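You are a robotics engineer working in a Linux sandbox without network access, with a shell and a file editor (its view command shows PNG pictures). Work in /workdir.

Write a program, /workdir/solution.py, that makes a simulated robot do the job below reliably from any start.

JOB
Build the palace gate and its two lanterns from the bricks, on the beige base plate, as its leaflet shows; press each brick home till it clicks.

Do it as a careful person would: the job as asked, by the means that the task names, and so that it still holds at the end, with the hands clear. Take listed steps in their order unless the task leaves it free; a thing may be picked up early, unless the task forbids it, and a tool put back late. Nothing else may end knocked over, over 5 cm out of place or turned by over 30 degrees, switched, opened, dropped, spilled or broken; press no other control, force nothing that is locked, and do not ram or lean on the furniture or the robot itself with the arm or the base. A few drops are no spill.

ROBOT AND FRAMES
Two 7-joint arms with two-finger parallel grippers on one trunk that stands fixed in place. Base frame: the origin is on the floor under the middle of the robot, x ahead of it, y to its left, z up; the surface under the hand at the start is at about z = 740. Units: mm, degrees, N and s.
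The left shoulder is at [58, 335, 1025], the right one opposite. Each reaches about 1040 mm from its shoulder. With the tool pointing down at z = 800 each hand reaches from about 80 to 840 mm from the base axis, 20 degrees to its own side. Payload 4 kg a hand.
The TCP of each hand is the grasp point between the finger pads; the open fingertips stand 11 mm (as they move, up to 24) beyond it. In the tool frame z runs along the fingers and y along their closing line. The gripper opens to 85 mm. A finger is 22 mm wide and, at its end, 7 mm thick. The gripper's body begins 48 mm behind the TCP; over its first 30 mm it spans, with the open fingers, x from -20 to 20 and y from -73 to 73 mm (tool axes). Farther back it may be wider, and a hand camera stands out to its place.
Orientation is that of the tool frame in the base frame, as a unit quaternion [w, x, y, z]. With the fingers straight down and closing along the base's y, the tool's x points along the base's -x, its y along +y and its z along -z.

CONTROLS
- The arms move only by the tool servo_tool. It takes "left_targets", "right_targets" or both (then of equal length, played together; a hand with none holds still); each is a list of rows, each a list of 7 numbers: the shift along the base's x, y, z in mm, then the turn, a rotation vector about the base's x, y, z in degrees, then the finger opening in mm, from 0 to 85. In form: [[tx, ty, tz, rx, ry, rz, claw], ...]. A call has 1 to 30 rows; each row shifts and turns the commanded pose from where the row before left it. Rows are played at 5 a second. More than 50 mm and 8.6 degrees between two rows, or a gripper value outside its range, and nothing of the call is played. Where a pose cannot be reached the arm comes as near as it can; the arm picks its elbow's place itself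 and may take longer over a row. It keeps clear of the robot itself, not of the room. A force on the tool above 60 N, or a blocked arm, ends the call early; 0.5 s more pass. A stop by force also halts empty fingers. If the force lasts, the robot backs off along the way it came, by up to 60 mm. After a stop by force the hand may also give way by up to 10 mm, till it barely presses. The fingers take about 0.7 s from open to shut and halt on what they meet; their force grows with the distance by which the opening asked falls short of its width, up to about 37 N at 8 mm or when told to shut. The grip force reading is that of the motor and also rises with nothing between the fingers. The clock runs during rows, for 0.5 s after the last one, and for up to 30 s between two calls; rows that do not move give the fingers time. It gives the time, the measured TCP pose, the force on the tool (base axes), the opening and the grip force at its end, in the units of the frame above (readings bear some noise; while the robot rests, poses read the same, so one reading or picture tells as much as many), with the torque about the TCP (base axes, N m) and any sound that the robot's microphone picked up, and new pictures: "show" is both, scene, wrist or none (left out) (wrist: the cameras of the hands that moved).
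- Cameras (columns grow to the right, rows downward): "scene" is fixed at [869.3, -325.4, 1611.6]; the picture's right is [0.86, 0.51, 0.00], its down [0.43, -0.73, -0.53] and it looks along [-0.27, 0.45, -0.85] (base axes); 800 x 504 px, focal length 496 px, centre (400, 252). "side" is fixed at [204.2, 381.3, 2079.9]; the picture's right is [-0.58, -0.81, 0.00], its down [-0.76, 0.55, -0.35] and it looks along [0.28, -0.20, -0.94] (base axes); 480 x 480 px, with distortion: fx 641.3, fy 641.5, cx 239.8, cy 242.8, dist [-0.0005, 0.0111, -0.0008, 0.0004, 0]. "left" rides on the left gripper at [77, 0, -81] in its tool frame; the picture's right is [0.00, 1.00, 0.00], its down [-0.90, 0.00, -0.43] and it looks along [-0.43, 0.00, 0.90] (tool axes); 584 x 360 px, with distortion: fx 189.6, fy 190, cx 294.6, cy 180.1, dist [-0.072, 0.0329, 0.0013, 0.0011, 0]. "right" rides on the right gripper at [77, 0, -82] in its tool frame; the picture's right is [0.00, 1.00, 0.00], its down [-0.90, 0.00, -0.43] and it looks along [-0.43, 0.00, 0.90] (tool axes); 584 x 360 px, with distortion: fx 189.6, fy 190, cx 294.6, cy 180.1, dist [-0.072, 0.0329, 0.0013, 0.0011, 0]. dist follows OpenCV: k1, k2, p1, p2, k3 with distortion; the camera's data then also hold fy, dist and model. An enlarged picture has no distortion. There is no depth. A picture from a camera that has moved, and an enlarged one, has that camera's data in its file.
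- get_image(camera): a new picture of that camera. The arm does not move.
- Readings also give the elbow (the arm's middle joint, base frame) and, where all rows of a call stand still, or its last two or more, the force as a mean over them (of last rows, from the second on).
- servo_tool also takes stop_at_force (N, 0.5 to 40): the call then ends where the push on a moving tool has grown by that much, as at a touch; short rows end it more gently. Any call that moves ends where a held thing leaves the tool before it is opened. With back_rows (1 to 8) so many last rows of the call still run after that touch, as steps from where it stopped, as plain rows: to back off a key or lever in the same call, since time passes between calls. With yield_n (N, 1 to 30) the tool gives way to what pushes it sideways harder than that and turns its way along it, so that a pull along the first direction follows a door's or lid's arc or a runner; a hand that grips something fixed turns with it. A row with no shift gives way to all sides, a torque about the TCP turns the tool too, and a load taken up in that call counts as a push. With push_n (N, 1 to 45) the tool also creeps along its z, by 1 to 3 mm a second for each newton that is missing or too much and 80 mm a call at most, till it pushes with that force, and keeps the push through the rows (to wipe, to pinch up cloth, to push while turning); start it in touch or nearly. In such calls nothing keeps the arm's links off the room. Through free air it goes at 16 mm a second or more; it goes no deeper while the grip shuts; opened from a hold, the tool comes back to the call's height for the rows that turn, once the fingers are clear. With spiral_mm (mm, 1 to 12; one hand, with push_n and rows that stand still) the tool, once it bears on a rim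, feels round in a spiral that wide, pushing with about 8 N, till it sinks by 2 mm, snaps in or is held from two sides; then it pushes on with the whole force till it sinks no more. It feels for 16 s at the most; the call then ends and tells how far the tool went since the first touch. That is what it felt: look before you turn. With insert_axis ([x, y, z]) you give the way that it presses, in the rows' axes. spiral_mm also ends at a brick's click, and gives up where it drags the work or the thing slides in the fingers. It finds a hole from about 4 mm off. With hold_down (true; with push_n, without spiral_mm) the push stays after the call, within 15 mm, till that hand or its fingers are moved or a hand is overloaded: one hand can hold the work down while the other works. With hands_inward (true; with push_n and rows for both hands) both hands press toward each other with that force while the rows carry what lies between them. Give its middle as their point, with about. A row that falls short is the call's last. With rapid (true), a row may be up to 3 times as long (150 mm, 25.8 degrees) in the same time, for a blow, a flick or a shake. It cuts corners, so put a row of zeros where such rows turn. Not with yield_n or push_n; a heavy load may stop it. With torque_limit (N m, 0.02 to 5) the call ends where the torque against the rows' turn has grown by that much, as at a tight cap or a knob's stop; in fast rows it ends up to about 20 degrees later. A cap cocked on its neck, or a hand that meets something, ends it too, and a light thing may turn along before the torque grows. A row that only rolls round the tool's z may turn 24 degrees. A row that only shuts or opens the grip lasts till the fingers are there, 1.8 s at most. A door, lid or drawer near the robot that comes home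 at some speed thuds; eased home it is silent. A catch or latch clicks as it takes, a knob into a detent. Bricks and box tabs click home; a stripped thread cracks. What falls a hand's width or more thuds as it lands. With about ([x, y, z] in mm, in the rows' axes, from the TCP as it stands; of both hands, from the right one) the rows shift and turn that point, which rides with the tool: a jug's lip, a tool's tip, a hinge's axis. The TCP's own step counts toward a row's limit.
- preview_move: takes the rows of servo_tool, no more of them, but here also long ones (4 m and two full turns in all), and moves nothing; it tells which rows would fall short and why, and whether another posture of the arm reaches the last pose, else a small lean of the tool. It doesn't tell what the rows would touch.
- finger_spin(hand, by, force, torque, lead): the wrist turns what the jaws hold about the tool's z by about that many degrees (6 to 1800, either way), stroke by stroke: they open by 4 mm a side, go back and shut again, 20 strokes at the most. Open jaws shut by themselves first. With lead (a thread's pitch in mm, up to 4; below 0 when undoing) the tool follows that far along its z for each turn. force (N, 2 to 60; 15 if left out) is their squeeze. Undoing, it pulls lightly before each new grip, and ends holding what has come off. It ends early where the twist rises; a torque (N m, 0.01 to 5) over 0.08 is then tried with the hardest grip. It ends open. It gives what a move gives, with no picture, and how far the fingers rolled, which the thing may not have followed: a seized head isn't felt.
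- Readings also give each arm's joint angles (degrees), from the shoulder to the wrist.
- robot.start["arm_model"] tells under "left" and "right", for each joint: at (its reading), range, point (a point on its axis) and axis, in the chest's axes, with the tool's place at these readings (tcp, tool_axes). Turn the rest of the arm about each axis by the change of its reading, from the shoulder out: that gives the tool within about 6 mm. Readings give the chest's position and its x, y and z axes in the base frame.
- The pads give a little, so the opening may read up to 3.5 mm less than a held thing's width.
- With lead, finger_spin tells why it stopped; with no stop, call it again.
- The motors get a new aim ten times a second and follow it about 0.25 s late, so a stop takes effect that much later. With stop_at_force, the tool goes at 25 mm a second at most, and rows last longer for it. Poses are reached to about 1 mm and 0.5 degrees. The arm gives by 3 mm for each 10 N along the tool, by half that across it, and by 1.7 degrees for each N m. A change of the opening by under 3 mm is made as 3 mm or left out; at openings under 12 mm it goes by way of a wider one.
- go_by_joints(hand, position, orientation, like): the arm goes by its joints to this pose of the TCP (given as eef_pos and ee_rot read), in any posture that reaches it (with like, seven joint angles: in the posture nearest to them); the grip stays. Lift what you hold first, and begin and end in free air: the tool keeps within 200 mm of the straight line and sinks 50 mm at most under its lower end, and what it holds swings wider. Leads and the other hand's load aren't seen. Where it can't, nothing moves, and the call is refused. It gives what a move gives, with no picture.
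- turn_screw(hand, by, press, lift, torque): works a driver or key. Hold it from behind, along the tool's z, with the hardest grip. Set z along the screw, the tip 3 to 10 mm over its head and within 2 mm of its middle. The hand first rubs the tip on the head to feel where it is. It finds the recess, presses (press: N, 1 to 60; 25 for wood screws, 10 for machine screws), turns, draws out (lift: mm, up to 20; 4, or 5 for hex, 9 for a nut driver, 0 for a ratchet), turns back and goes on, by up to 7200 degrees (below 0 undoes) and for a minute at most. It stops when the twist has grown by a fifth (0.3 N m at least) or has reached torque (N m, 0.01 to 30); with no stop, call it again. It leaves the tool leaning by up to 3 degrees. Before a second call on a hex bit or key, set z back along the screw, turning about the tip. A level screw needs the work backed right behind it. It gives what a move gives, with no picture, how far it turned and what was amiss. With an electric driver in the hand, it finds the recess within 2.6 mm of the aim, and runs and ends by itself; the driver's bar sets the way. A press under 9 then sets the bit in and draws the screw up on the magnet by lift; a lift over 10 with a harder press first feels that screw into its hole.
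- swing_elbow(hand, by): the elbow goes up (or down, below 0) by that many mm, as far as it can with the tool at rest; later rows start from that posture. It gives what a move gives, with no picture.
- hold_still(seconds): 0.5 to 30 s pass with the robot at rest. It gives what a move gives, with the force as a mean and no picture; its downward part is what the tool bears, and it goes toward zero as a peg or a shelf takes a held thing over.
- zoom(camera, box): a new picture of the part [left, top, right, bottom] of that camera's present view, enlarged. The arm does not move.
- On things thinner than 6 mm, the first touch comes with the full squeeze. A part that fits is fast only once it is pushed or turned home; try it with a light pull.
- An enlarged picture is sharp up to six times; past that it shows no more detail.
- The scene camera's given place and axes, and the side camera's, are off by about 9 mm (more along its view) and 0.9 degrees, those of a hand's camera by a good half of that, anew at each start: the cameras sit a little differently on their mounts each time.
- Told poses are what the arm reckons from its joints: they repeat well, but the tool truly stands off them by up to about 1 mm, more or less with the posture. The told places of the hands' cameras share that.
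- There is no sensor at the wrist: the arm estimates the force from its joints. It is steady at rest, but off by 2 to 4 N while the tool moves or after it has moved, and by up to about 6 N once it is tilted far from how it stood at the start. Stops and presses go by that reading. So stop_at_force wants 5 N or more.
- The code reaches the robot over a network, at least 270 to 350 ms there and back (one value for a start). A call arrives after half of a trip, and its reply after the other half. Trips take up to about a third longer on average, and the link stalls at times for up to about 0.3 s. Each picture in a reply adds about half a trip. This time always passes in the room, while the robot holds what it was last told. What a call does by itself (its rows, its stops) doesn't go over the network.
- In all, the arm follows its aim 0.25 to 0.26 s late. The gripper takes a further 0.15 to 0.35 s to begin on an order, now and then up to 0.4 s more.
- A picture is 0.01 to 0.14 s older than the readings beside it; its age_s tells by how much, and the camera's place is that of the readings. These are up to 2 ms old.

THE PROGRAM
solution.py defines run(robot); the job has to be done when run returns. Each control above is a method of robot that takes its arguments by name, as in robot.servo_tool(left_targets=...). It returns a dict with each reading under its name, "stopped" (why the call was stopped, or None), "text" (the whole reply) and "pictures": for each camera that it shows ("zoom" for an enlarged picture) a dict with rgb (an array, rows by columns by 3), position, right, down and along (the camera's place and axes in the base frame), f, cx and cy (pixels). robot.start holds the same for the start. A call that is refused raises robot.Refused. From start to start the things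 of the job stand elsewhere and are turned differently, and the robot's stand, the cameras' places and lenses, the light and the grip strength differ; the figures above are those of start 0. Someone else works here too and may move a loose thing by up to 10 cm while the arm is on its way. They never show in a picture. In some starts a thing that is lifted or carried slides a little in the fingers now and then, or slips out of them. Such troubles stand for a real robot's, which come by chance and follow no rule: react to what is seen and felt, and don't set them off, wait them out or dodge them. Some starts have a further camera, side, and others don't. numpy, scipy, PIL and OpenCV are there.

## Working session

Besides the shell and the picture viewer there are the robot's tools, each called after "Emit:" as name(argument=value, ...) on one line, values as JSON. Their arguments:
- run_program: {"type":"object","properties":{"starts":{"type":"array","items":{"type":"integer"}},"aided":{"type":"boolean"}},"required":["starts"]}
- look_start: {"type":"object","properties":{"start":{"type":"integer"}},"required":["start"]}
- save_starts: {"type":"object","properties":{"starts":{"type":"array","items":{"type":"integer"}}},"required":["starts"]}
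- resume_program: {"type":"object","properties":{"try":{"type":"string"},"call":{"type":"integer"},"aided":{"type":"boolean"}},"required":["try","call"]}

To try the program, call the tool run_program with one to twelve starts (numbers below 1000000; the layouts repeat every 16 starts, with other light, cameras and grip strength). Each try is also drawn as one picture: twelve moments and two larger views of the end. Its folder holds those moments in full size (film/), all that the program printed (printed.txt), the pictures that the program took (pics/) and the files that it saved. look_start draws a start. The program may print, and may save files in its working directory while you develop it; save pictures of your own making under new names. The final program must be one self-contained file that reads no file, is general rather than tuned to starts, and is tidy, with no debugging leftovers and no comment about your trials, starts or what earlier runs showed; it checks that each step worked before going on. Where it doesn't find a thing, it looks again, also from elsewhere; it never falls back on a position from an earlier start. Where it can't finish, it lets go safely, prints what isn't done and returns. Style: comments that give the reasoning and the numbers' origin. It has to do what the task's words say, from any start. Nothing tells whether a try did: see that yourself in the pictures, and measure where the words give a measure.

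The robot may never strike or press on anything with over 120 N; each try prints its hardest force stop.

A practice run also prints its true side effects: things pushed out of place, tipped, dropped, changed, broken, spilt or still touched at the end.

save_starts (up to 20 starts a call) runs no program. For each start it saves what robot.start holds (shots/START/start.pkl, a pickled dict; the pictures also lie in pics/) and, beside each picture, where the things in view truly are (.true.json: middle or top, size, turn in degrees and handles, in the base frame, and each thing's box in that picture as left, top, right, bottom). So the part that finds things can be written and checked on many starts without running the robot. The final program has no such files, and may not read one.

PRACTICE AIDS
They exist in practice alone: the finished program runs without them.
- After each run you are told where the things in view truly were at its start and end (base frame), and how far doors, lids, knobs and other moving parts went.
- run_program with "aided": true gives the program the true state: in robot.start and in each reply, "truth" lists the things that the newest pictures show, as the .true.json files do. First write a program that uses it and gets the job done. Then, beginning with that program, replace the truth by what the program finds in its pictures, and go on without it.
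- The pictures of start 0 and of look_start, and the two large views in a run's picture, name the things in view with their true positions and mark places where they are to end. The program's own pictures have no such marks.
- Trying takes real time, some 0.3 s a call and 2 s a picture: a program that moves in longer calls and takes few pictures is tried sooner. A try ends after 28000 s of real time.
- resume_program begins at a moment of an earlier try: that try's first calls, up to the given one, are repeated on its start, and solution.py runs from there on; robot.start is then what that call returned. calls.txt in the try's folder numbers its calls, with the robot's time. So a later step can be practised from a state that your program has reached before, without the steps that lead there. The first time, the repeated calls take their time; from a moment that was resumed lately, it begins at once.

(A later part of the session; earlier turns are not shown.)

```bash
cd /workdir; cat src/e_plan.py src/f_hand.py
```

```text
# ------------------------------------------------------------------ choosing grips

HOVER = 38.0        # lift that takes fingertips and a held brick 14 mm over the bricks that lie about
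SEAT_HOVER = 30.0
WIDEST = 69.0       # leaves the open fingers 8 mm a side
PAD = np.mgrid[-10:11:2, 0:1, -29:0:2].reshape(3, -1).T     # points 2 mm apart on a finger's pad, from its tip


class Grip:
    """A way to hold a brick; `tool` is the tool's pose, and all directions are, in the brick's frame.

    The fingers close along `across` and point along `down`, a little past the brick's middle. Their
    tips stay `lowest` over its lowest point while `up` points upward, and while `release` does.
    In a tight corner the hand may also stand `skew` to the faces, turned about the vertical.
    """

    def __init__(self, shape, across, down, up, release, lowest, cost, along=0.0, roll=0.0, skew=0.0):
        extent = shape.hull @ across
        self.width, self.release, self.lowest = np.ptp(extent), release, lowest
        self.opening = self.width + 16
        self.cost = cost + 0.6 * abs(along) + 2 * abs(roll) + 1.2 * abs(skew) + 8 * (abs(self.width - 32) > 4)
        axes = turn(np.cross(across, up), roll) @ np.column_stack([np.cross(across, down), across, down])
        tips = shape.middle + X * along + across * (extent.min() + self.width / 2 - shape.middle @ across)
        if shape.form == "slope":
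            tips += Z * (LIP - COURSE) / 2 if self.width > 40 else -X * 8     # by its low end, or by its full height
        pivot = tips.copy()
        tips += axes[:, 2] * min(8, 0.4 * np.ptp(shape.body.corners @ down))
        for way in (up, release, up):
            dip = 11 * abs(axes[:, 0] @ way) + (self.opening / 2 + 7) * abs(axes[:, 1] @ way)
            rise = way - across * (way @ across)
            tips += rise * max((shape.hull @ way).min() + lowest + dip - tips @ way, 0) / (rise @ way)
        self.tool = pose(tips - axes[:, 2] * tip_length(self.width), axes)
        self.hover = max(HOVER, (shape.hull @ up).max() - tips @ up + 14)
        # A hold is firm where each pad covers 30 square mm of a face. A rolled hand does not
        # turn the brick square to it but holds it by an edge, so its pads must reach farther over.
        solid = shape.bounds if abs(across[2]) > 0.9 else shape.body
        self.firm = True
        for side, face in ((-1, extent.min() + 0.4), (1, extent.max() - 0.4)):
            pad = carry(self.tool, PAD + (0, side * self.width / 2, tip_length(self.width)))
            pad += np.outer(face - pad @ across, across)
            self.firm &= 4 * np.sum(solid.distance(pad) < 0) > (60 if roll else 30)
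        self.square = inv(self.tool)
        if skew:
            self.tool = pose(pivot, turn(up, skew)) @ pose(-pivot) @ self.tool
            self.opening = 2 * np.abs((shape.hull - pivot) @ self.tool[:3, 1]).max() + 14
            self.firm &= self.opening <= 85
        self.in_tool = inv(self.tool)

    def holding(self, in_tool):
        """The same grip with the brick at this pose in the tool frame."""
        grip = copy.copy(self)
        grip.in_tool, grip.tool = in_tool, inv(in_tool)
        return grip

    def lift(self, place):
        """The way up from a brick at this pose to the hover, along the faces of the fingers."""
        across = (place @ self.tool)[:3, 1]
        return unit(Z - across * across[2]) * self.hover


def lean_cost(lean):
    return 0.5 * abs(lean) + 0.02 * lean ** 2


def closing_lines(shape, step):
    """The directions along which the fingers meet two faces; on a round brick, every `step` degrees."""
    lines = [turn(Z, yaw) @ Y for yaw in range(0, 360, step if shape.form == "round" else 90)]
    return [line for line in lines + [Z, -Z] * (shape.form == "box") if np.ptp(shape.hull @ line) < WIDEST]


def building_grips(kind, on_plate):
    """Grips across two studs' width, with the hand leaning about the closing line if reach needs it."""
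    shape = KINDS[kind]
    # The fingertips stay clear of the plate's studs, or of the brick below.
    lowest = 1.2 if shape.height < COURSE else STUD_HEIGHT + 2.2 if on_plate else 4.0
    grips = [Grip(shape, line, turn(line, lean) @ -Z, Z, Z, lowest, lean_cost(lean) + 3 * (np.abs(line).max() < 0.9))
             for line in closing_lines(shape, 45) if abs(np.ptp(shape.hull @ line) - 32) < 1
             for lean in (0, 5, -5, 10, -10, 15, -15, 20, -20, 26, -26)]
    return sorted(grips, key=lambda grip: grip.cost)


def turns_left(shape, rest):
    """How often a brick that rests so has to be laid on its next face before it stands."""
    too_long = abs(rest[1]) > 0.9 and 2 * shape.half[0] > WIDEST     # to be turned about its length
    return 0 if rest[2] > 0.9 else 2 if rest[2] < -0.5 or too_long else 1


def tipping_angle(shape, rest, side):
    """How far a brick that rests so may lean away from `side` and still fall back."""
    heights, centre = shape.hull @ rest, shape.middle + Z * 1.5     # the studs and the closed top weigh
    base = shape.hull[heights < heights.min() + 0.5]
    return np.degrees(np.arctan2(((centre - base) @ side).max(), centre @ rest - heights.min()))


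ROLLS = (8, -8, 16, -16, 24, -24)
SKEWS = (15, -15, 30, -30, 45, -45)


def fetching_grips(shape, up, standing):
    """Grips that bring a brick to a better place; if it lies, they turn it onto its next face where they can."""
    low = shape.height < COURSE or shape.form == "slope"
    heights = (1.2 if low else 2.5,) if standing else (2.5, 3.5, 4.5, 8, 13)
    spare = shape.half[0] / 2 - 7
    grips = []
    for line in closing_lines(shape, 15):
        level = unit(up - line * (up @ line))
        for rest in shape.rests if abs(line @ up) < 0.6 else ():
            angle = angle_between(level, rest)
            gain = turns_left(shape, shape.rest_near(up)) - turns_left(shape, rest)
            if abs(rest @ line) > 0.01 or angle > (120 if gain > 0 else 45) or gain < 0:
                continue
            # The hand cannot lean far enough for a whole quarter turn; the brick falls the last bit by itself.
            if angle > 50:
                tipping = tipping_angle(shape, rest, unit(level - rest * (level @ rest)))
                angle -= min(0.55 * tipping, 25, angle - 50)
            angle *= np.sign(np.cross(level, rest) @ line)
            alongs = (0, -spare, spare) if standing and spare > 4.5 and shape.form == "box" and abs(line[1]) > 0.9 else (0,)
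            awry = [(0, 0)] + [(roll, 0) for roll in ROLLS] + [(0, skew) for skew in SKEWS]
            grips += [Grip(shape, line, turn(line, angle / 2 + lean) @ -level, up, turn(line, angle) @ level, lowest,
                           lean_cost(lean) + 0.7 * (lowest - heights[0]) + 60 * turns_left(shape, rest), along, roll, skew)
                      for lean in (0, 8, -8, 16, -16, 24, -24, 32, -32, 42, -42) for lowest in heights for along in alongs
                      for roll, skew in (awry if abs(angle) < 1 and lowest < 5 else awry[:1])]

    def clears_table(grip):
        balls = hand_balls(grip.opening)
        heights = carry(inv(grip.in_tool), balls[:, :3]) @ grip.release - balls[:, 3]
        return heights.min() > (shape.hull @ grip.release).min() + 1

    return sorted((grip for grip in grips if grip.firm and clears_table(grip)), key=lambda grip: grip.cost)


def brick_balls(shape, in_tool):
    low, high = shape.bounds.corners.min(0), shape.bounds.corners.max(0)
    points = np.stack(np.meshgrid(*(np.linspace(a, b, int((b - a) / 16) + 2) for a, b in zip(low, high))), -1)
    points = carry(in_tool, points.reshape(-1, 3))
    return np.column_stack([points, np.zeros(len(points))])


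def can_take(arm, place, grip, room, close=CLOSE_GAP):
    """The posture in which a brick at this pose can be taken or let go, or None."""
    tools = [shifted(place @ grip.tool, grip.lift(place) * share) for share in (0, 0.5, 1)]
    return postures(arm, tools, hand_balls(grip.opening), room, close)


def can_seat(arm, seat, grip, room, close=1.0):
    tools = [shifted(seat @ grip.tool, Z * height) for height in (0, SEAT_HOVER)]
    return postures(arm, tools, hand_balls(grip.width + 8), room, close)


def symmetric(shape, place):
    return [place @ flat(0, 0, 0, yaw) for yaw in range(0, 360, shape.symmetry)]


# ------------------------------------------------------------------ moving and looking

class Setback(Exception):
    """A step did not work; the job looks round `point`, if there is one, and plans anew."""

    def __init__(self, what, point=None):
        super().__init__(what)
        self.point = point


class Hand:
    """One arm's readings, moves and camera."""

    def __init__(self, robot, name):
        self.robot, self.name = robot, name
        start = robot.start
        joints = start["arm_model"][name]["point"]
        self.arm = Arm(name, np.array(start["chest position"]) + (*joints[0][:2], joints[1][2]))
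        # Drawn in and high in front of its shoulder, where the other arm has no business.
        self.rest_pose = pose((self.arm.shoulder[0] + 360, self.arm.shoulder[1], TABLE + 270), turn(Z, 180) @ DOWN)
        self.lens = start["pictures"][name]
        self.mount = np.eye(4)      # how the camera sits off its told pose
        self.gains = np.ones(3)     # and what takes its colour cast out
        self.clicks = self.pops = 0
        self.read(start)
        self.aim = self.tool        # where the commanded pose puts the tool in free air
        self.asked = min(self.opening, 85.0)
        self.held = None            # the brick in the fingers,
        self.grip = None            # the grip that was meant for it,
        self.in_tool = None         # and its measured pose in the tool frame
        self.parked = False

    def read(self, reply):
        w, *xyz = reply[self.name + "_ee_rot"]
        self.tool = pose(reply[self.name + "_eef_pos"], Rotation.from_quat([*xyz, w]).as_matrix())
        self.opening, self.squeeze = reply[self.name + "_opening"], reply[self.name + "_grip_force"]
        self.swivel = self.arm.swivel(self.tool, np.array(reply[self.name + "_elbow"]))
        self.stopped = reply["stopped"]
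        heard = str(reply.get("heard", ""))
        self.clicks += heard.count("click")
        self.pops += heard.count("pop")
        self.force = np.array(reply.get(self.name + "_mean force", reply[self.name + "_force"]), float)  #DBG
        log("   ", self.name[0], reply["time"], self.tool[:3, 3], "F", self.force, "T", reply[self.name + "_ft_torque"], "op", self.opening, reply[self.name + "_grip_force"], "sw %.0f" % self.swivel, {k: v for k, v in reply.items() if not k.startswith(("left", "right", "chest", "text", "pictures", "truth", "time", "arm_model")) and v} or "")  #DBG

    def load(self):
        """The held brick as a list of (shape, pose)."""
        return [(self.held.shape, self.tool @ self.in_tool)] if self.held else []

    def balls(self):
        balls = hand_balls(self.opening)
        return np.vstack([balls, brick_balls(self.held.shape, self.in_tool)]) if self.held else balls

    def check_load(self):
        if self.held and self.opening < self.grip.width - 5:
            brick, self.held = self.held, None
            raise Setback(f"the {brick.kind} slipped out", carry(self.tool @ self.in_tool, brick.shape.middle))

    # -------------------------------------------------------------- moves

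    def rows(self, rows, touching=False, **options):
        rows = [[float(value) for value in row] for row in rows]
        self.read(self.robot.servo_tool(**{self.name + "_targets": rows}, **options))
        for row in rows:
            self.aim = pose(self.aim[:3, 3] + row[:3], turn(row[3:6]) @ self.aim[:3, :3])
        # Each move ends about 0.3 mm off its aim at random, so a reading only draws the aim part of the way.
        miss = (self.tool - self.aim)[:3, 3]
        if self.stopped or not touching:
            share = 1.0 if self.stopped or norm(miss) > 2 else 0.3
            self.aim = pose(self.aim[:3, 3] + share * miss,
                            turn(rotvec(self.tool[:3, :3] @ self.aim[:3, :3].T), share) @ self.aim[:3, :3])
        self.check_load()

    def nudge(self, shift, spin=(0, 0, 0), pace=15.0, **options):
        """Shifts and turns the commanded pose, by `pace` mm and 4 degrees a row at most."""
        shift, spin = np.array(shift, float), np.array(spin, float)
        count = int(np.clip(np.ceil(max(norm(shift) / pace, norm(spin) / 4)), 1, 30))
        self.parked = False
        self.rows([[*(shift / count), *(spin / count), self.asked]] * count, **options)

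    def move(self, tool, **options):
        """A short straight move through free air."""
        self.nudge((tool - self.aim)[:3, 3], rotvec(tool[:3, :3] @ self.aim[:3, :3].T), **options)

    def through(self, aims):
        """Takes the commanded pose through these poses, one a row, while the tool may be held back by a touch."""
        steps = [[*(b - a)[:3, 3], *rotvec(b[:3, :3] @ a[:3, :3].T), self.asked]
                 for a, b in zip([self.aim, *aims], aims)]
        self.rows(steps + [[0] * 6 + [self.asked]] * 2, touching=True)

    def leaning(self, tool, push):
        """The aim that makes the tool, held at this pose, push straight down with so many newtons."""
        shift, spin = self.arm.give(tool, self.swivel, Z * push)
        bent = max(1 - 3.5 / push, 0)       # friction in the joints bears the first 3.5 N
        return pose(tool[:3, 3] - shift * (bent, bent, 1), turn(-spin, bent) @ tool[:3, :3])

    def push_down(self, limit):
        """Pushes straight down, harder in steps of 6 N, till a brick clicks; then eases off."""
        top, clicks = self.tool[2, 3], self.clicks
        for push in np.linspace(12, limit, max(int((limit - 12) / 6 + 1.5), 2)):
            aim = self.leaning(self.tool, push)
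            self.through([pose((aim[:3, 3] + self.aim[:3, 3]) / 2, aim[:3, :3]), aim])
            log("   P %.0f" % push, "%.1f" % (top - self.tool[2, 3]), self.force, self.clicks - clicks)  #DBG
            # A held brick that has not begun to sink at 22 N stands on the tops of the studs.
            if self.clicks > clicks or self.stopped or (self.held and push > 22 and top - self.tool[2, 3] < 0.3):
                break
        self.through([self.leaning(self.tool, 2)])

    def follow(self, stops, splits=2):
        """Goes through a route's stops by the joints, which also settles where the elbow is."""
        self.parked = False
        for tool, swivel in stops:
            joints = self.arm.joints(tool, swivel)
            x, y, z, w = Rotation.from_matrix(tool[:3, :3]).as_quat()
            try:
                self.read(self.robot.go_by_joints(
                    hand=self.name, position=tool[:3, 3].tolist(), orientation=[float(v) for v in (w, x, y, z)],
                    like=np.clip(joints, -174, 174).tolist()))
            except self.robot.Refused as refusal:
                log("REFUSED", refusal)  #DBG
                if not splits:
                    raise Setback(f"the {self.name} arm refused a move ({refusal})") from None
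                middle = self.arm.places((self.arm.joints(self.tool, self.swivel) + joints) / 2)[2][0]
                self.follow([(middle, (self.swivel + swivel) / 2), (tool, swivel)], splits - 1)
            self.aim = self.tool
            self.check_load()
            if self.stopped or norm(self.tool[:3, 3] - tool[:3, 3]) > 6:
                raise Setback(f"the {self.name} arm stopped on its way ({self.stopped})", self.tool[:3, 3])

    def back_off(self):
        """Lifts a low hand out from among the bricks."""
        if self.tool[2, 3] < TABLE + 210:
            self.move(within_reach(self.arm, shifted(self.tool, Z * 30)))

    # -------------------------------------------------------------- the fingers

    def set_opening(self, opening):
        if abs(opening - self.asked) >= 3:
            self.asked = opening
            self.rows([[0] * 6 + [opening]])

    def grasp(self, brick, grip):
        self.set_opening(0)
        if not grip.width - 4 < self.opening < grip.opening - 9:
            self.set_opening(grip.opening)
            raise Setback(f"the fingers did not close on the {brick.kind}", brick.middle)
        off = (inv(self.tool) @ brick.pose - inv(grip.tool))[:3, 3]
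        self.held, self.grip, self.in_tool = brick, grip, shifted(grip.in_tool, off * (1, 0, 1))

    def let_go(self, opening):
        self.held = None
        self.set_opening(opening)

    def set_down_here(self):
        """Lowers what is held till it touches something, and lets go."""
        brick, opening = self.held, self.grip.opening
        self.held = None
        drop = carry(self.tool @ self.in_tool, brick.shape.hull)[:, 2].min() - TABLE
        self.nudge(-Z * (drop + 3), stop_at_force=6)
        self.set_opening(opening)
        self.back_off()

    # -------------------------------------------------------------- the camera

    def look(self, boxes):
        """One view from enlargements of parts [left, top, right, bottom] of the camera's picture."""
        pictures = [self.robot.zoom(camera=self.name, box=[float(v) for v in part])["pictures"]["zoom"]
                    for part in boxes]
        axes = np.stack([pictures[0][key] for key in ("right", "down", "along")], 1)
        told = pose(pictures[0]["position"], Rotation.from_matrix(axes).as_matrix())
        rgb, f, centre = stitch(pictures)
        view = View(np.float32(rgb * self.gains), f, centre, told @ self.mount, self.name)
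        view.hiders = [(solid, self.tool) for solid in hand_solids(self.opening)]
        keep_view(view, self.tool, self.opening)  #DBG
        return view

    def look_at(self, points, most=5.0, least=1.25):
        """A view of the points, enlarged between `least` and `most` times."""
        lens = self.lens
        size = np.array(lens["rgb"].shape[1::-1], float)
        local = carry(inv(self.tool @ CAMERA @ self.mount), points)
        rays = local[:, :2] / np.maximum(local[:, 2:], 10)
        spread = np.minimum(np.sum(rays ** 2, 1), 2.5)[:, None]
        rays *= 1 + lens["dist"][0] * spread + lens["dist"][1] * spread ** 2
        pixels = np.clip(rays * lens["f"] + (lens["cx"], lens["cy"]), 0, size)
        half = size / 2 * np.clip(((np.ptp(pixels, axis=0) + 6) / size).max(), 1 / most, 1 / least)
        middle = np.clip((pixels.min(0) + pixels.max(0)) / 2, half, size - half)
        return self.look([[*(middle - half), *(middle + half)]])

    def look_wide(self):
        """The table from under the camera out to the fingers, sharp enough to show studs from 340 mm."""
        return self.look([[u, v, u + 216, v + 133] for v in (0, 88) for u in (40, 186, 332)])

    def balance_colours(self, view):
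        """Takes the camera's cast out of this wide view, which is mostly bare table, and out of all later ones."""
        gains = TABLE_TINT / np.median((view.rgb[::5, ::5] + 1) / (view.rgb[::5, ::5, 1:2] + 1), (0, 1))
        self.gains, view.rgb = self.gains * gains, np.float32(view.rgb * gains)

    def measure_held(self):
        """Measures where the brick sits in the fingers; False if it is not seen there."""
        (shape, place), = self.load()
        view, parts = self.look_at(carry(place, shape.hull * 1.15), most=4.0), alone(shape)
        # The pads let it slide and pitch between them, and a round brick roll too.
        ways = np.kron(np.eye(2), self.tool[:3, :3].T)
        slack = (3, 2, 3, 0.3, 3, 3 if shape.form == "round" else 0.5)
        middle = carry(place, shape.middle)
        guesses = [pose(middle + self.tool[:3, 2] * deeper, turn(self.tool[:3, 1], pitch)) @ pose(-middle) @ place
                   for deeper in (-4, 0, 4) for pitch in (-8, -4, 0, 4, 8)]
        fit = strongest(refine(view, parts, refine(view, parts, guess, ways, 2.0, slack).pose, ways, 0.7, slack)
                        for guess in [place] + scan(view, parts, guesses, 9, 3, True))
        if len(shape.studs) > 4:
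            fit = best_row(view, parts, fit, ways[[0, 2, 4]])
        log("held %.2f" % fit.match, (inv(self.tool) @ fit.pose)[:3, 3], "d", (inv(self.tool) @ fit.pose - self.in_tool)[:3, 3], rotvec((inv(self.tool) @ fit.pose)[:3, :3] @ self.in_tool[:3, :3].T))  #DBG
        note("held", view, parts, fit)  #DBG
        if fit.match < 0.38:
            self.rows([[0] * 6 + [self.asked]], touching=True)     # a new reading tells whether it has dropped
            return False
        self.in_tool = inv(self.tool) @ fit.pose
        return True
```

```bash
cd /workdir; sed -n 1,360p src/g_job.py
```

```text
# ------------------------------------------------------------------ what is known of the table

WALL = box(-2000, 2000, 0, 500, -1000, 1500)


class Scene:
    """The plate, the bricks and what else the arms must mind; and the moves that only look at them."""

    def __init__(self, robot):
        self.hands = [Hand(robot, "left"), Hand(robot, "right")]
        self.plate = None       # the plate's pose, turned the way that the model is built
        self.built = 0          # how many of the model's bricks are home
        self.bricks = []        # the loose ones
        self.fixtures = []      # (solid, pose) of the leaflet and of walls
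        self.ground = None      # outline within which there is certainly table
        self.looks = 0

    def assembly(self, count=0):
        """(shape, pose on the plate) of the plate and what is built, or will be once `count` bricks are."""
        return alone(PLATE) + [(KINDS[kind], local) for kind, local in MODEL[:max(count, self.built)]]

    def known(self, without=None, count=0):
        """(shape, pose) of the plate and the bricks on and off it."""
        parts = [] if self.plate is None else [(shape, self.plate @ local) for shape, local in self.assembly(count)]
        return parts + [(brick.shape, brick.pose) for brick in self.bricks if brick is not without]

    def missing(self):
        """The kinds of which the model needs more than are known."""
        have = self.bricks + [hand.held for hand in self.hands if hand.held]
        return list(Counter(kind for kind, _ in MODEL[self.built:]) - Counter(brick.kind for brick in have))

    def other(self, hand):
        return self.hands[hand is self.hands[0]]

    # -------------------------------------------------------------- getting about

    def room(self, hand, without=None, count=0, now=False):
        """The room as a hand will find it once the other one rests (or, with `now`, as it is)."""
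        other = self.other(hand)
        stop = (other.tool, other.swivel) if now else (other.rest_pose, 0)
        centres, radii = other.arm.balls(other.arm.joints(*stop), hand_balls(48))
        small = [(shape.bounds, place) for shape, place in self.known(without, count)]
        return Room(self.fixtures, small, (centres[radii > 4], radii[radii > 4]))

    def travel(self, hand, tool, swivel=0, floor=0):
        stops = route(hand.arm, (hand.tool, hand.swivel), (tool, swivel), hand.balls(),
                      self.room(hand, now=True), floor)
        if stops is None:
            raise Setback(f"the {hand.name} arm has no clear way")
        log("travel", hand.name, [s[0][:3, 3].round().tolist() for s in stops])  #DBG
        hand.follow(stops)

    def rest(self, hand):
        if not hand.parked:
            self.travel(hand, hand.rest_pose)
            hand.parked = True

    def viewpoint(self, hand, point, height, headings, slant=0.17):
        """A (tool pose, swivel) from which the camera sees a point between its foot and the fingers, or None.

        Headings turn the hand from its camera facing the shoulder; `slant` is the tangent of the ray to the point.
        """
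        room, shoulder = self.room(hand), hand.arm.shoulder
        bearing = np.degrees(np.arctan2(point[1] - shoulder[1], point[0] - shoulder[0]))
        for back, higher in ((0, 0), (40, 0), (0, 60), (80, 0), (40, 110), (130, 0)):
            for heading in headings:
                axes = turn(Z, bearing + heading * hand.arm.side) @ DOWN
                spot = point + Z * (height + higher)
                spot -= axes[:, 0] * (CAMERA[0, 3] - slant * (height + higher - CAMERA[2, 3]))
                spot -= back * unit((spot - shoulder * (1, 0.5, 1)) * (1, 1, 0))
                tool = within_reach(hand.arm, pose(spot, axes), 705)
                found = postures(hand.arm, [tool], np.vstack([hand_balls(85), hand.balls()]), room, 20)
                if found and found[0] < 6:
                    return tool, found[1]
        return None

    # -------------------------------------------------------------- the first look round

    def survey(self, ahead):
        """Finds the plate, the bricks, the leaflet and any wall, and how each camera sits."""
        views, outward = [], []
        for hand, offsets in zip(self.hands, ((-193, 47), (-53, -293))):
            hand.mount, side = np.eye(4), hand.arm.side
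            # Two views a hand cover the table's width; the outer one keeps the elbow near its shoulder's plane.
            for offset in offsets:
                y = hand.arm.shoulder[1] + side * offset
                self.travel(hand, pose((ahead, y, TABLE + 260), turn(Z, 90 * side) @ DOWN))
                views.append(hand.look_wide())
                hand.balance_colours(views[-1])
                if offset == max(offsets):
                    outward.append(hand.look([[130, 110, 460, 313]]))
        plate = strongest(filter(None, map(find_bare_plate, views)))
        if plate is None:
            raise Setback("the plate is not in sight")
        point = np.array([*plate.pose[:2, 3], TABLE])
        self.find_fixtures(views, outward, point)
        for hand in self.hands[::-1]:
            self.calibrate(hand, point, [view for view in views if view.hand == hand.name])
            for view in views + outward:
                if view.hand == hand.name:
                    view.camera = view.camera @ hand.mount
        self.find_fixtures(views, outward, self.plate[:2, 3])
        self.bricks = distinct([brick for view in views for brick in find_bricks(view, self.is_bare_table)])
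        corners = [brick.middle for brick in self.bricks] + list(carry(self.plate, PLATE.body.corners))
        self.ground = cv2.convexHull(np.float32([corner[:2] for corner in corners]))
        log("survey", self.plate[:2, 3], yaw_of(self.plate), [(p[:2, 3], yaw_of(p)) for _, p in self.fixtures], len(self.bricks), self.missing())  #DBG

    def find_fixtures(self, views, outward, plate):
        leaflet = find_leaflet(views, plate)
        self.fixtures = [(LEAFLET, leaflet)] if leaflet is not None else []
        for hand, view in zip(self.hands, outward):
            wall = find_wall([view], hand.arm.side, abs(hand.arm.shoulder[1]) + 70)
            if wall is not None:
                self.fixtures.append((WALL, wall))

    def calibrate(self, hand, point, views):
        """Measures how the hand's camera sits by looking at the plate from three sides."""
        self.rest(self.other(hand))
        fits = []
        for headings, height in (((280, 260, 300), 150), ((190, 170, 210), 125), ((90, 110, 70), 150),
                                 ((235, 145), 175), ((50, 310), 175)):
            stop = self.viewpoint(hand, point, height, headings) if len(fits) < 3 else None
            if stop:
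                self.travel(hand, *stop)
                fits += filter(None, [find_bare_plate(hand.look_at(point + circle(12) * 100, least=1.7))])
        if len(fits) < 2:
            raise Setback("the plate could not be measured")
        mount, plate = mount_error(fits)
        # The far views add the long base that shows how the camera is turned about the tool's axis.
        for view in views:
            fit = refine(view, alone(PLATE), view.camera @ inv(view.camera @ mount) @ plate, FREE, 3.0)
            fit = refine(view, alone(PLATE), fit.pose, FREE, 1.0)
            if fit.share > 0.5 and fit.match > 0.6:
                fits.append(fit)
        hand.mount, self.plate = mount_error(fits)
        log("mount", hand.name, hand.mount[:3, 3], rotvec(hand.mount[:3, :3]), self.plate[:2, 3], yaw_of(self.plate), [round(f.match, 2) for f in fits])  #DBG

    def is_in_the_open(self, spot):
        """Whether a spot lies before the robot's stand, and not in the leaflet or a wall."""
        point = np.array([*spot[:2], TABLE + 3])
        return spot[0] > 250 and all(solid.distance(carry(inv(place), point)) > -5 for solid, place in self.fixtures)

    def is_bare_table(self, spot):
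        point = np.array([*spot[:2], TABLE + 3])
        solids = self.fixtures + [(shape.body, place) for shape, place in self.known()]
        return spot[0] > 250 and all(solid.distance(carry(inv(place), point)) > 3 for solid, place in solids)

    # -------------------------------------------------------------- looking again

    def next_headings(self):
        """Each look comes from another side than the one before."""
        self.looks += 1
        return np.roll((180, 270, 90, 225, 135, 300, 60), -self.looks)

    def search(self, point):
        """Looks round a point and, while a brick is missing, from another side and on over the whole table."""
        sweep = sorted((np.array([x, y, TABLE]) for x in (450, 700) for y in (-220, 90, 400)),
                       key=lambda spot: norm(spot - point))
        for spot in [point, point, self.plate[:3, 3], *sweep]:
            self.look_round(np.array([*spot[:2], TABLE]))
            if not self.missing():
                return

    def look_round(self, point):
        """Looks at the table round a point and puts right what is known of the plate and the bricks."""
        hand = min(self.hands, key=lambda hand: (
            not hand.held, norm(hand.arm.shoulder[:2] - point[:2]) + 100 * hand.parked))
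        self.rest(self.other(hand))
        stop = self.viewpoint(hand, point, 220, self.next_headings())
        if stop is None:
            return
        self.travel(hand, *stop, floor=TABLE + 220)     # over the finished gate, wherever it is
        if not hand.held:
            hand.set_opening(85)
        view = hand.look_wide().behind(hand.load())
        plate = find_assembly(view.behind(self.known()[self.built + 1:]), self.assembly(), self.plate)
        note("round", view, self.assembly(), plate, plate=self.plate, point=point, bricks=[(b.kind, b.pose) for b in self.bricks], missing=self.missing(), fixtures=[p for _, p in self.fixtures])  #DBG
        if plate.match > 0.45 and plate.share > 0.25:
            self.plate = flat(*plate.pose[:2, 3], TABLE, yaw_of(plate.pose))
        for brick in list(self.bricks):
            clear, parts = view.behind(self.known(brick)), alone(brick.shape)
            fit = Fit(clear, parts, brick.pose)
            if fit.share > 0.7 and (locate(clear, parts, [brick.pose], 7) or fit).match < 0.35:
                log("ROUND gone", brick.kind, brick.middle, fit.match)  #DBG
                self.bricks.remove(brick)
        known = self.known()
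        found = [brick for brick in find_bricks(view.behind(known), self.is_bare_table) if brick.quality > 0.62]
        self.bricks += found
        log("ROUND plate %.2f %.2f" % (plate.match, plate.share), self.plate[:2, 3], "found", [(b.kind, b.middle, b.quality) for b in found], "missing", self.missing())  #DBG
        for kind in self.missing():
            known = self.known()
            spots = [spot for spot in [*busy_spots(view, known, 0.07), *covered_spots(plate)] if self.is_in_the_open(spot)]
            far = find_fallen(view.behind(known), sorted(spots, key=lambda spot: norm(spot - point)), kind, known)
            log("FALLEN", kind, far and (carry(far.pose, KINDS[kind].middle), far.pose[2, :3], far.match, far.evidence))  #DBG
            note("far", view, alone(KINDS[kind]), far)  #DBG
            if far:
                self.look_closely(hand, kind, far)

    def look_closely(self, hand, kind, far):
        """Lists a brick that a far view promised, if a near and slanting one bears it out."""
        shape, known = KINDS[kind], self.known()
        middle = carry(far.pose, shape.middle)
        stop = self.viewpoint(hand, middle, 100, self.next_headings(), 0.4)
        if stop is None:
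            return
        self.travel(hand, *stop)
        view = hand.look_at(middle + circle(8) * (shape.radius + 30)).behind(known + hand.load())
        parts = alone(shape)
        guided = locate(view, parts, spun(far.pose, (-6, 0, 6), shape.middle), 10)
        fits = [settle(view, shape, fit, known) for fit in (guided, find_fallen(view, [middle], kind, known)) if fit]
        near = max((fit for fit in fits if fit.match > 0.5 and looks_like(view, kind, fit.pose)), default=None,
                   key=lambda fit: fit.evidence + refine(far.view, parts, fit.pose, FREE[:3]).evidence)
        log("NEAR", kind, [(carry(f.pose, shape.middle), f.pose[2, :3], f.match, f.evidence, f is near) for f in fits])  #DBG
        note("near", view, parts, near)  #DBG
        if near:
            self.bricks.append(Brick(kind, near.pose))

    def sight(self, hand, brick):
        """Measures a brick from the hand's hover over it."""
        shape, parts, known = brick.shape, alone(brick.shape), self.known(brick)
        view = hand.look_at(brick.middle + circle(8) * (shape.radius + 22)).behind(known)
        fit = locate(view, parts, spun(brick.pose, range(-9, 10, 3), shape.middle), 11)
        if fit and len(shape.studs) > 4:
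            fit = best_row(view, parts, fit)
        if fit and (not brick.standing or fit.match < 0.55):
            fit = settle(view, shape, fit, known)
        log("sight", brick.kind, fit and ("%.2f" % fit.match, fit.pose[:3, 3] - brick.pose[:3, 3], rotvec(fit.pose[:3, :3] @ brick.pose[:3, :3].T)))  #DBG
        note("sight", view, parts, fit)  #DBG
        if not fit or fit.match < 0.45 or not looks_like(view, brick.kind, fit.pose):
            self.bricks.remove(brick)
            raise Setback(f"the {brick.kind} is not where it was", brick.middle)
        brick.pose = fit.pose

    def measure_plate(self, hand, local, cover):
        """A view of a seat on the plate, and the plate's pose in that camera's eyes; `cover` hides part of it."""
        corners = PLATE.body.corners
        points = np.vstack([carry(self.plate, corners), carry(self.plate @ local, corners * 0.3)])
        view = hand.look_at(points, least=1.8 if self.built else 1.25)     # on the bare plate only its ends tell the row
        fit = fit_assembly(view.behind(cover), self.assembly(), spun(self.plate, (-2, -1, 0, 1, 2)), 7)
        log("seat %.2f %.2f" % (fit.match, fit.share), fit.pose[:3, 3] - self.plate[:3, 3], rotvec(fit.pose[:3, :3] @ self.plate[:3, :3].T))  #DBG
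        note("seat", view, self.assembly(), fit)  #DBG
        if fit.match < 0.45:
            raise Setback("the plate is not where it was", self.plate[:3, 3])
        self.plate = flat(*fit.pose[:2, 3], TABLE, yaw_of(fit.pose))
        return view, fit.pose

    def inspect(self, hand):
        """How far the model's next brick stands over its seat; None if it is not seen there."""
        kind, local = MODEL[self.built]
        parts = alone(KINDS[kind])
        view, plate = self.measure_plate(hand, local, [(KINDS[kind], self.plate @ local)])
        view, seat = view.behind([(shape, plate @ at) for shape, at in self.assembly()[1:]]), plate @ local
        fit = strongest(refine(view, parts, shifted(seat, Z * gap), FREE[[2]], 1.0) for gap in (0, 2, 4))
        tilted = refine(view, parts, fit.pose, FREE[2:5], 1.0); log("INSPECT", self.built, kind, "%.2f gap %.2f" % (fit.match, fit.pose[2, 3] - seat[2, 3]), rotvec(tilted.pose[:3, :3] @ seat[:3, :3].T), looks_like(view, kind, fit.pose))  #DBG
        note("inspect", view, parts, fit)  #DBG
        return fit.pose[2, 3] - seat[2, 3] if fit.match > 0.42 and looks_like(view, kind, fit.pose) else None


# ------------------------------------------------------------------ planning

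class Plan:
    """Take `brick` with `hand` by `grip`, and bring it to `goal`: its seat if `final`, else a place on the table."""

    def __init__(self, cost, hand, brick, grip, goal, final):
        self.cost, self.hand, self.brick, self.grip, self.goal, self.final = cost, hand, brick, grip, goal, final


def cheapest(plans):
    return min(filter(None, plans), key=lambda plan: plan.cost, default=None)


class Planner:
    """Chooses brick, hand and grip. Costs count about a second each, or a risk that is worth as much."""

    def __init__(self, scene):
        self.scene, self.hands = scene, scene.hands
        self.failures = 0       # since the last brick went home
        self.dice = np.random.default_rng(0)

    def whim(self):
        """A random cost, so that what keeps failing is not tried the same way for ever."""
        return self.dice.uniform(0, 8 * max(self.failures - 1, 0))

    def orient_plate(self):
        """Takes the bare plate the way round in which the model is easier to reach."""
        scene, efforts = self.scene, []
        plates = symmetric(PLATE, scene.plate)
        for plate in plates:
            scene.plate = plate
            efforts.append(sum(min([way[0] for way in self.seatings(index)], default=300) for index in range(len(MODEL))))
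        scene.plate = plates[np.argmin(efforts)]

    def seatings(self, index, without=None):
        """The ways (cost, hand, grip) to press a brick of the model home, the cheapest first."""
        kind, local = MODEL[index]
        grips, ways = building_grips(kind, local[2, 3] < COURSE), []
        for hand in self.hands:
            room = self.scene.room(hand, without, index)
            ways += [(grip.cost + found[0], hand, grip) for grip in grips
                     for found in [can_seat(hand.arm, self.scene.plate @ local, grip, room)] if found]
        return sorted(ways, key=lambda way: way[0])

    def seatings_for(self, brick):
        uses = [index for index in range(self.scene.built, len(MODEL)) if MODEL[index][0] == brick.kind]
        return self.seatings(uses[0], brick) if uses else []

    def errand(self, hand, take, bring):
        """The cost of the way between two tool poses: changing hands, the distance and the joints' turns."""
        now, take_at, bring_at = (hand.arm.joints(*stop) for stop in ((hand.tool, hand.swivel), (take, 0), (bring, 0)))
        return (3 * hand.parked + 0.01 * norm((take - bring)[:3, 3])
                + 0.025 * np.abs(take_at - bring_at).max() + 0.01 * np.abs(take_at - now).max())

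    def plan(self):
        """The next errand: a fallen brick first, then the model's next one, else a brick that is in its way."""
        scene = self.scene
        kind, local = MODEL[scene.built]
        wanted = [brick for brick in scene.bricks if brick.kind == kind]
        for bricks in [[brick] for brick in scene.bricks if not brick.standing] + [wanted]:
            ways = {brick: self.seatings_for(brick) for brick in bricks}
            best = cheapest(self.plan_seat(brick, ways[brick]) for brick in bricks
                            if brick.kind == kind and brick.up[2] > 0.85)
            # Setting a brick down and taking it anew costs about 22.
            if best is None or best.cost > ways[best.brick][0][0] + 22:
                best = cheapest([best] + [self.plan_relay(brick, ways[brick]) for brick in bricks
                                          if ways[brick] or not brick.standing])
            if best:
                return best
        if not wanted:
            raise Setback(f"no loose {kind} is in sight", scene.plate[:3, 3])
        points = np.array([carry(scene.plate, local[:3, 3])] + [brick.middle for brick in wanted])
        nearness = {brick: brick.distance(points).min() + self.whim() for brick in scene.bricks}
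        for brick in sorted(scene.bricks, key=nearness.get):
            best = 0 < nearness[brick] < 60 and self.plan_relay(brick, self.seatings_for(brick))
            if best:
                return best
        raise Setback(f"there is no way to bring a {kind} to its place", points[-1])

    def plan_seat(self, brick, seatings):
        """The best one grip that takes a brick and presses it home, or None."""
        seat = self.scene.plate @ MODEL[self.scene.built][1]
        rooms = {hand: self.scene.room(hand, brick) for hand in self.hands}
        best = None
        for cost, hand, grip in seatings:
            for spin in symmetric(brick.shape, np.eye(4)) if best is None or cost < best.cost else ():
                # The brick keeps its frame; the grip and the seat are turned instead.
                turned = grip.holding(grip.in_tool @ inv(spin))
                found = can_take(hand.arm, brick.pose, turned, rooms[hand])
                if found:
                    total = cost + found[0] + self.errand(hand, brick.pose @ turned.tool, seat @ grip.tool) + self.whim()
                    best = cheapest([best, Plan(total, hand, brick, turned, seat @ inv(spin), True)])
        return best

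    def free_spots(self, brick):
        """(cost, point) on the table with room round it, 45 mm apart; the nearest to the brick's way first."""
        scene = self.scene
        spots = MAP[::7, ::7].reshape(-1, 2)
        spots = spots[[cv2.pointPolygonTest(scene.ground, (float(x), float(y)), True) > 15 for x, y in spots]]
        points = np.column_stack([spots, np.full(len(spots), TABLE + 3)])
```

```bash
cd /workdir; sed -n 360,720p src/g_job.py
```

```text
        points = np.column_stack([spots, np.full(len(spots), TABLE + 3)])
        solids = [(shape.body, place) for shape, place in scene.known(brick)] + scene.fixtures
        room = np.min([solid.distance(carry(inv(place), points)) for solid, place in solids], 0) - brick.shape.radius
        cost = 0.012 * (norm(points - brick.middle) + norm(points - scene.plate[:3, 3])) + 0.25 * np.maximum(35 - room, 0)
        kept = []
        for i in np.argsort(cost):
            if room[i] > 12 and all(norm(points[i] - point) > 45 for _, point in kept):
                kept.append((cost[i], points[i]))
        return kept

    def plan_relay(self, brick, seatings):
        """The best grip that only sets a brick down where, and so that, a better one can take it; or None."""
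        shape = brick.shape
        rooms = {hand: self.scene.room(hand, brick) for hand in self.hands}
        takes = []
        for grip in fetching_grips(shape, brick.up, brick.standing):
            if takes and grip.cost > min(take[0] for take in takes) + 8:
                break
            takes += [(grip.cost + found[0] + self.whim(), hand, grip) for hand in self.hands
                      for found in [can_take(hand.arm, brick.pose, grip, rooms[hand])] if found]
        best = None
        for cost, hand, grip in sorted(takes, key=lambda take: take[0])[:4]:
            rest = shape.rest_near(grip.release)
            onward = seatings[:6] if rest[2] > 0.9 else [
                (0.2 * next_grip.cost, next_hand, next_grip)
                for next_grip in fetching_grips(shape, rest, False)[:12] for next_hand in self.hands]
            for count, (spot_cost, spot) in enumerate(self.free_spots(brick)):
                if best and count > 8:
                    break
                for yaw in range(0, 360, 30):
                    place = shape.lying(turn(Z, yaw) @ righting(grip.release), spot)
                    found = can_take(hand.arm, place, grip, rooms[hand])
                    then = found and next((next_cost + way[0] for next_cost, next_hand, next_grip in onward for way in [
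                        can_take(next_hand.arm, shape.settled(place), next_grip, rooms[next_hand])] if way),
                        None if onward else 0)
                    if then is not None:
                        total = 14 + spot_cost + then + 0.5 * (
                            cost + found[0] + self.errand(hand, brick.pose @ grip.tool, place @ grip.tool))
                        best = cheapest([best, Plan(total, hand, brick, grip, place, False)])
        return best

    def plan_aside(self, hand):
        """The nearest place at which a hand can let go of what it holds."""
        brick, room = hand.held, self.scene.room(hand)
        brick.pose = hand.tool @ hand.grip.in_tool
        for _, spot in self.free_spots(brick):
            plans = [Plan(self.errand(hand, hand.tool, place @ hand.grip.tool) + found[0], hand, brick, hand.grip, place, False)
                     for yaw in range(0, 360, 45)
                     for place in [brick.shape.lying(turn(Z, yaw) @ righting(hand.grip.release), spot)]
                     for found in [can_take(hand.arm, place, hand.grip, room)] if found]
            if plans:
                return cheapest(plans)
        raise Setback(f"there is no place to put the {brick.kind} down")


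# ------------------------------------------------------------------ the job

class Job:
    def __init__(self, robot):
        self.scene = Scene(robot)
        self.planner = Planner(self.scene)
        self.origin = None      # where the plate lay at first

    def prepare(self):
        """Surveys the table, if need be from nearer and from farther."""
        for ahead in (590, 500, 660):
            try:
                self.scene.survey(ahead)
                break
            except Setback as setback:
                log("SETBACK", 0, setback)  #DBG
                failure = setback
        else:
            raise failure
        self.planner.orient_plate()
        self.origin = self.scene.plate[:3, 3]

    # -------------------------------------------------------------- taking a brick and setting it down

    def take(self, plan):
        scene, hand, brick, grip = self.scene, plan.hand, plan.brick, plan.grip
        scene.rest(scene.other(hand))
        room = scene.room(hand, brick)
        hand.set_opening(min(grip.opening, hand.asked))
        scene.travel(hand, shifted(brick.pose @ grip.tool, grip.lift(brick.pose)),
                     can_take(hand.arm, brick.pose, grip, room)[1])
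        hand.set_opening(grip.opening)
        for _ in range(3):
            scene.sight(hand, brick)
            if not can_take(hand.arm, brick.pose, grip, room, 1.0):
                raise Setback(f"the {brick.kind} needs another grip")
            tool, lift = brick.pose @ grip.tool, grip.lift(brick.pose)
            offset = norm((shifted(tool, lift) - hand.tool)[:3, 3])
            if offset > 1.5:
                hand.move(shifted(tool, lift))
            if offset < 5:
                break
        feel = grip.lowest < 2
        hand.move(shifted(tool, Z * 3 * feel), stop_at_force=10)
        if hand.tool[2, 3] > tool[2, 3] + 5:
            raise Setback("the fingers met something on the way down", brick.middle)
        if feel:
            # The arm's 1 mm of doubt is much on a 6.4 mm edge: feel for the table, then clear it.
            hand.nudge(-Z * 11, pace=0.8, stop_at_force=5)
            log("touch", hand.tool[2, 3] - tool[2, 3])  #DBG
            hand.move(shifted(hand.tool, Z * (tip_length(grip.width) - tip_length(grip.opening) + 1.0)))
        scene.bricks.remove(brick)
        hand.grasp(brick, grip)
        hand.nudge(lift, pace=10)
        if not hand.measure_held() and plan.final:
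            raise Setback(f"the {brick.kind} is not seen in the fingers")

    def put_down(self, plan):
        scene, hand, brick, goal = self.scene, plan.hand, plan.brick, plan.goal
        room = scene.room(hand)
        # A brick that sits oddly in the fingers is let go from the pose that was meant.
        found = can_take(hand.arm, goal, hand.grip, room, 1.0)
        scene.travel(hand, shifted(goal @ hand.grip.tool, hand.grip.lift(goal)), found[1] if found else 0)
        hand.measure_held()
        grip = hand.grip.holding(hand.in_tool)
        if not can_take(hand.arm, goal, grip, room, 1.0):
            grip = hand.grip
        hand.move(shifted(goal @ grip.tool, Z * 3), stop_at_force=10)
        if not hand.stopped:
            hand.nudge(-Z * 8, pace=1.0, stop_at_force=5)
        brick.pose = brick.shape.settled(hand.tool @ hand.in_tool)
        hand.let_go(grip.opening)
        scene.bricks.append(brick)
        hand.nudge(grip.lift(goal))

    # -------------------------------------------------------------- pressing a brick home

    def measure_home(self, hand, local):
        """The tool's pose with the held brick home; brick and seat are seen by the same camera from the same place."""
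        if not hand.measure_held():
            raise Setback(f"the {hand.held.kind} is not seen in the fingers")
        seat = self.scene.measure_plate(hand, local, hand.load())[1] @ local
        return flat(*seat[:3, 3], yaw_of(seat)) @ inv(hand.in_tool)

    def feel_for_studs(self, hand, home, radius):
        """Sets the brick on the studs with 3.5 N and circles, till it drops 1 mm onto their rounded rims.

        It has to be within about 0.5 mm for that. Once it is, it takes the light plate along, and leaves
        it a little toward where the circling ends: so that is the side on which the plate lay at first.
        """
        shape, rim = hand.held.shape, shifted(home, Z * STUD_HEIGHT)
        middle = carry(rim @ hand.in_tool, (0, 0, 0))
        twist = np.degrees(0.2 * radius / shape.half[0]) * (shape.half[0] > 20)
        back = self.origin - self.scene.plate[:3, 3]
        last = np.degrees(np.arctan2(back[1], back[0])) + 15
        aims = [rim, hand.leaning(rim, 3.5), hand.leaning(rim, 3.5)]
        for k, r in enumerate([*np.linspace(1.0, radius, 18), radius / 2, 0]):
            step = turn(Z, last + 55 * (k - 18)) @ X * r
            about = pose(middle + step, turn(Z, twist * np.sin(k * 1.7) * (r > 0))) @ pose(-middle)
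            aims.append(hand.leaning(about @ rim, 3.5))
        hand.through(aims)

    def press(self, hand, home, local):
        """Presses the held brick onto its studs as far as the grip allows."""
        scene = self.scene
        own = local[:3, 3]
        # A neighbour in the same course leaves 0.3 mm of room, so the brick passes its top 2 mm aside.
        aside = sum((unit(own - other[:3, 3]) for _, other in MODEL[:scene.built]
                     if abs(other[2, 3] - own[2]) < 1 and norm(own - other[:3, 3]) < 50), np.zeros(3))
        aside = scene.plate[:3, :3] @ aside * 2
        if norm((home - hand.tool)[:2, 3]) > 2 or aside.any():
            hand.move(shifted(home, Z * SEAT_HOVER + aside))
        hand.move(shifted(home, Z * 7.5 + aside), stop_at_force=10)
        if hand.stopped:
            raise Setback("the brick met something on the way down", home[:3, 3])
        clicks = hand.clicks
        for radius in (2.4, 2.8, 3.2, 3.6, 3.6):
            hand.move(shifted(home, Z * 7))
            self.feel_for_studs(hand, home, radius)
            first = home  #DBG
            home = self.measure_home(hand, local)
            miss = (hand.tool - home)[:3, 3]
            log("LANDED", scene.built, radius, "moved", (hand.tool - first)[:3, 3] @ hand.tool[:3, :3], "miss", miss @ hand.tool[:3, :3], rotvec(hand.tool[:3, :3] @ home[:3, :3].T))  #DBG
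            if norm(miss[:2]) < 1.5 and miss[2] < STUD_HEIGHT + 1.5:
                # The pads hold about as many newtons along them as the grip force reads.
                hand.push_down(min(0.85 * hand.squeeze, 32))
                log("PUSHED", scene.built, hand.held.kind, "clicks", hand.clicks - clicks, "grip", hand.squeeze)  #DBG
                if hand.clicks > clicks:
                    return
                home = self.measure_home(hand, local)
                miss = (hand.tool - home)[:3, 3]
                log("AFTER", miss @ hand.tool[:3, :3])  #DBG
            if norm(miss[:2]) < 1.5 and miss[2] < STUD_HEIGHT - 0.7:
                return
            hand.move(shifted(hand.tool, Z * 4))
        raise Setback(f"the {hand.held.kind} would not go onto its studs", home[:3, 3])

    def seat(self, plan):
        scene, hand = self.scene, plan.hand
        local, home = inv(scene.plate) @ plan.goal, None
        for _ in range(3):
            seat = scene.plate @ local
            found = can_seat(hand.arm, seat, hand.grip.holding(hand.in_tool), scene.room(hand), 0)
            if not found:
                raise Setback(f"the {plan.brick.kind} cannot be seated as it sits in the fingers")
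            hover = shifted(seat @ inv(hand.in_tool), Z * SEAT_HOVER)
            if home is not None and norm((hover - hand.tool)[:3, 3]) < 10:
                break
            scene.travel(hand, hover, found[1])
            home = self.measure_home(hand, local)
        clicks = hand.clicks
        try:
            self.press(hand, home, local)
        finally:
            # A brick that may have caught is never lifted: the plate would come along.
            if hand.held and (hand.tool @ hand.in_tool)[2, 3] < seat[2, 3] + STUD_HEIGHT + 2:
                hand.let_go(plan.grip.width + 10)
        hand.nudge(Z * SEAT_HOVER)
        self.finish(hand, hand.clicks > clicks)

    def press_on_top(self, hand, index):
        """From its hover, presses on a brick's studs with the shut fingertips; tells whether something clicked."""
        kind, local = MODEL[index]
        shape, hover, opening, clicks = KINDS[kind], hand.aim, hand.asked, hand.clicks
        axes = hover[:3, :3]
        hand.set_opening(0)
        for x in (-12,) if shape.form == "slope" else (0, -24, 24) if shape.half[0] > 30 else (0,):
            top = carry(self.scene.plate @ local, (x, 0, shape.height + 2 * STUD_HEIGHT))
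            tool = pose(top - axes[:, 2] * tip_length(0) + Z * 11 * abs(axes[2, 0]), axes)
            hand.move(shifted(tool, Z * 6))
            hand.nudge(-Z * 16, pace=1.5, stop_at_force=6)
            hand.push_down(42)
            log("ONTOP", index, x, hand.clicks - clicks)  #DBG
            hand.move(shifted(tool, Z * 10))
            if hand.clicks > clicks:
                break
        hand.move(hover)
        hand.set_opening(opening)
        return hand.clicks > clicks

    def finish(self, hand, clicked):
        """From its hover, checks the brick on the next seat, presses it again if need be and counts it as built."""
        scene = self.scene
        kind, local = MODEL[scene.built]
        gap = scene.inspect(hand)
        for _ in range(2):
            if gap is not None and (gap > 1.0 or not clicked):
                more = self.press_on_top(hand, scene.built)
                clicked, gap = clicked or more, scene.inspect(hand)
                if not more:
                    break
        # The studs begin to hold at a gap of 3 mm; a brick well below that is not taken off again.
        if not (clicked if gap is None else gap < 2.2):
            raise Setback(f"the {kind} is not home", carry(scene.plate, local[:3, 3]))
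        scene.built += 1

    def visit(self, index):
        """Brings an empty hand to the hover over a seat, and gives that hand."""
        scene = self.scene
        ways = self.planner.seatings(index)
        if not ways:
            raise Setback(f"the place of the {MODEL[index][0]} is out of reach")
        _, hand, grip = ways[0]
        seat = scene.plate @ MODEL[index][1]
        scene.rest(scene.other(hand))
        hand.set_opening(grip.width + 10)
        scene.travel(hand, shifted(seat @ grip.tool, Z * SEAT_HOVER), can_seat(hand.arm, seat, grip, scene.room(hand), 0)[1])
        return hand

    def make_fast(self):
        """Each brick clicks once, and a joint that springs open pops: if a click is owed, presses on all tops."""
        scene = self.scene
        places = np.array([local[:3, 3] for _, local in MODEL])
        for index, place in enumerate(places):
            on_top = not ((norm(places[:, :2] - place[:2]) < 70) & (places[:, 2] > place[2])).any()
            if on_top and sum(hand.clicks - hand.pops for hand in scene.hands) < len(MODEL):
                hand = self.visit(index)
                scene.measure_plate(hand, MODEL[index][1], [])
                self.press_on_top(hand, index)

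    # -------------------------------------------------------------- the whole of it

    def recover(self, setback):
        """Lifts the hands, finds out how things lie now and sets down what is held."""
        scene = self.scene
        for hand in scene.hands:
            hand.back_off()
        if setback.point is not None or scene.missing():
            scene.search(scene.plate[:3, 3] if setback.point is None else setback.point)
        for hand in scene.hands:
            if hand.held:
                self.put_down(self.planner.plan_aside(hand))
        # A brick that stands on the next seat may have caught there, so it is pressed before it is ever lifted.
        kind, local = MODEL[scene.built]
        seat = carry(scene.plate @ local, KINDS[kind].middle)
        for brick in scene.bricks:
            if brick.kind == kind and brick.up[2] > 0.98 and norm(brick.middle - seat) < 7:
                scene.bricks.remove(brick)
                try:
                    self.finish(self.visit(scene.built), False)
                except Setback:
                    scene.bricks.append(brick)
                return

    def build(self):
        scene, planner = self.scene, self.planner
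        setback = Setback("some bricks were not seen") if scene.missing() else None
        errands = 0
        while scene.built < len(MODEL):
            built = scene.built
            try:
                if setback:
                    self.recover(setback)
                    setback = None
                else:
                    plan = planner.plan()
                    log("PLAN", scene.built, plan.brick.kind, plan.brick.middle, plan.hand.name, "final" if plan.final else plan.goal[:2, 3], "up", plan.brick.up, "release", plan.grip.release, "down", (plan.brick.pose @ plan.grip.tool)[:3, 2], "w %.0f cost %.0f" % (plan.grip.width, plan.cost))  #DBG
                    errands += 1
                    self.take(plan)
                    (self.seat if plan.final else self.put_down)(plan)
            except Setback as new:
                log("SETBACK", scene.built, new)  #DBG
                setback = new
                planner.failures += 1
            if scene.built > built:
                planner.failures = errands = 0
            elif planner.failures > 12 or errands > 20:
                raise setback or Setback("moving the bricks about does not help")
        self.make_fast()

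    def clear_hands(self):
        """Sets down what is held and draws both arms in."""
        for hand in self.scene.hands * 2:       # one arm may be in the other's way the first time
            try:
                hand.back_off()
                if hand.held:
                    self.put_down(self.planner.plan_aside(hand))
                self.scene.rest(hand)
            except Setback as setback:
                log("SETBACK", self.scene.built, setback)  #DBG
                print(f"While clearing the hands: {setback}.")
                if hand.held:
                    hand.set_down_here()


def run(robot):
    job = Job(robot)
    try:
        job.prepare()
        job.build()
    except Setback as setback:
        log("GAVE UP", job.scene.built, setback)  #DBG
        left = ", ".join(kind for kind, _ in MODEL[job.scene.built:]) or "the last press on the tops"
        print(f"Not finished: {setback}. Still to do: {left}.")
    job.clear_hands()
    print(f"{job.scene.built} of {len(MODEL)} bricks are home.")
    log("END", job.scene.built, "clicks", [(h.clicks, h.pops) for h in job.scene.hands], "plate moved", job.origin is not None and job.scene.plate[:3, 3] - job.origin)  #DBG
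```

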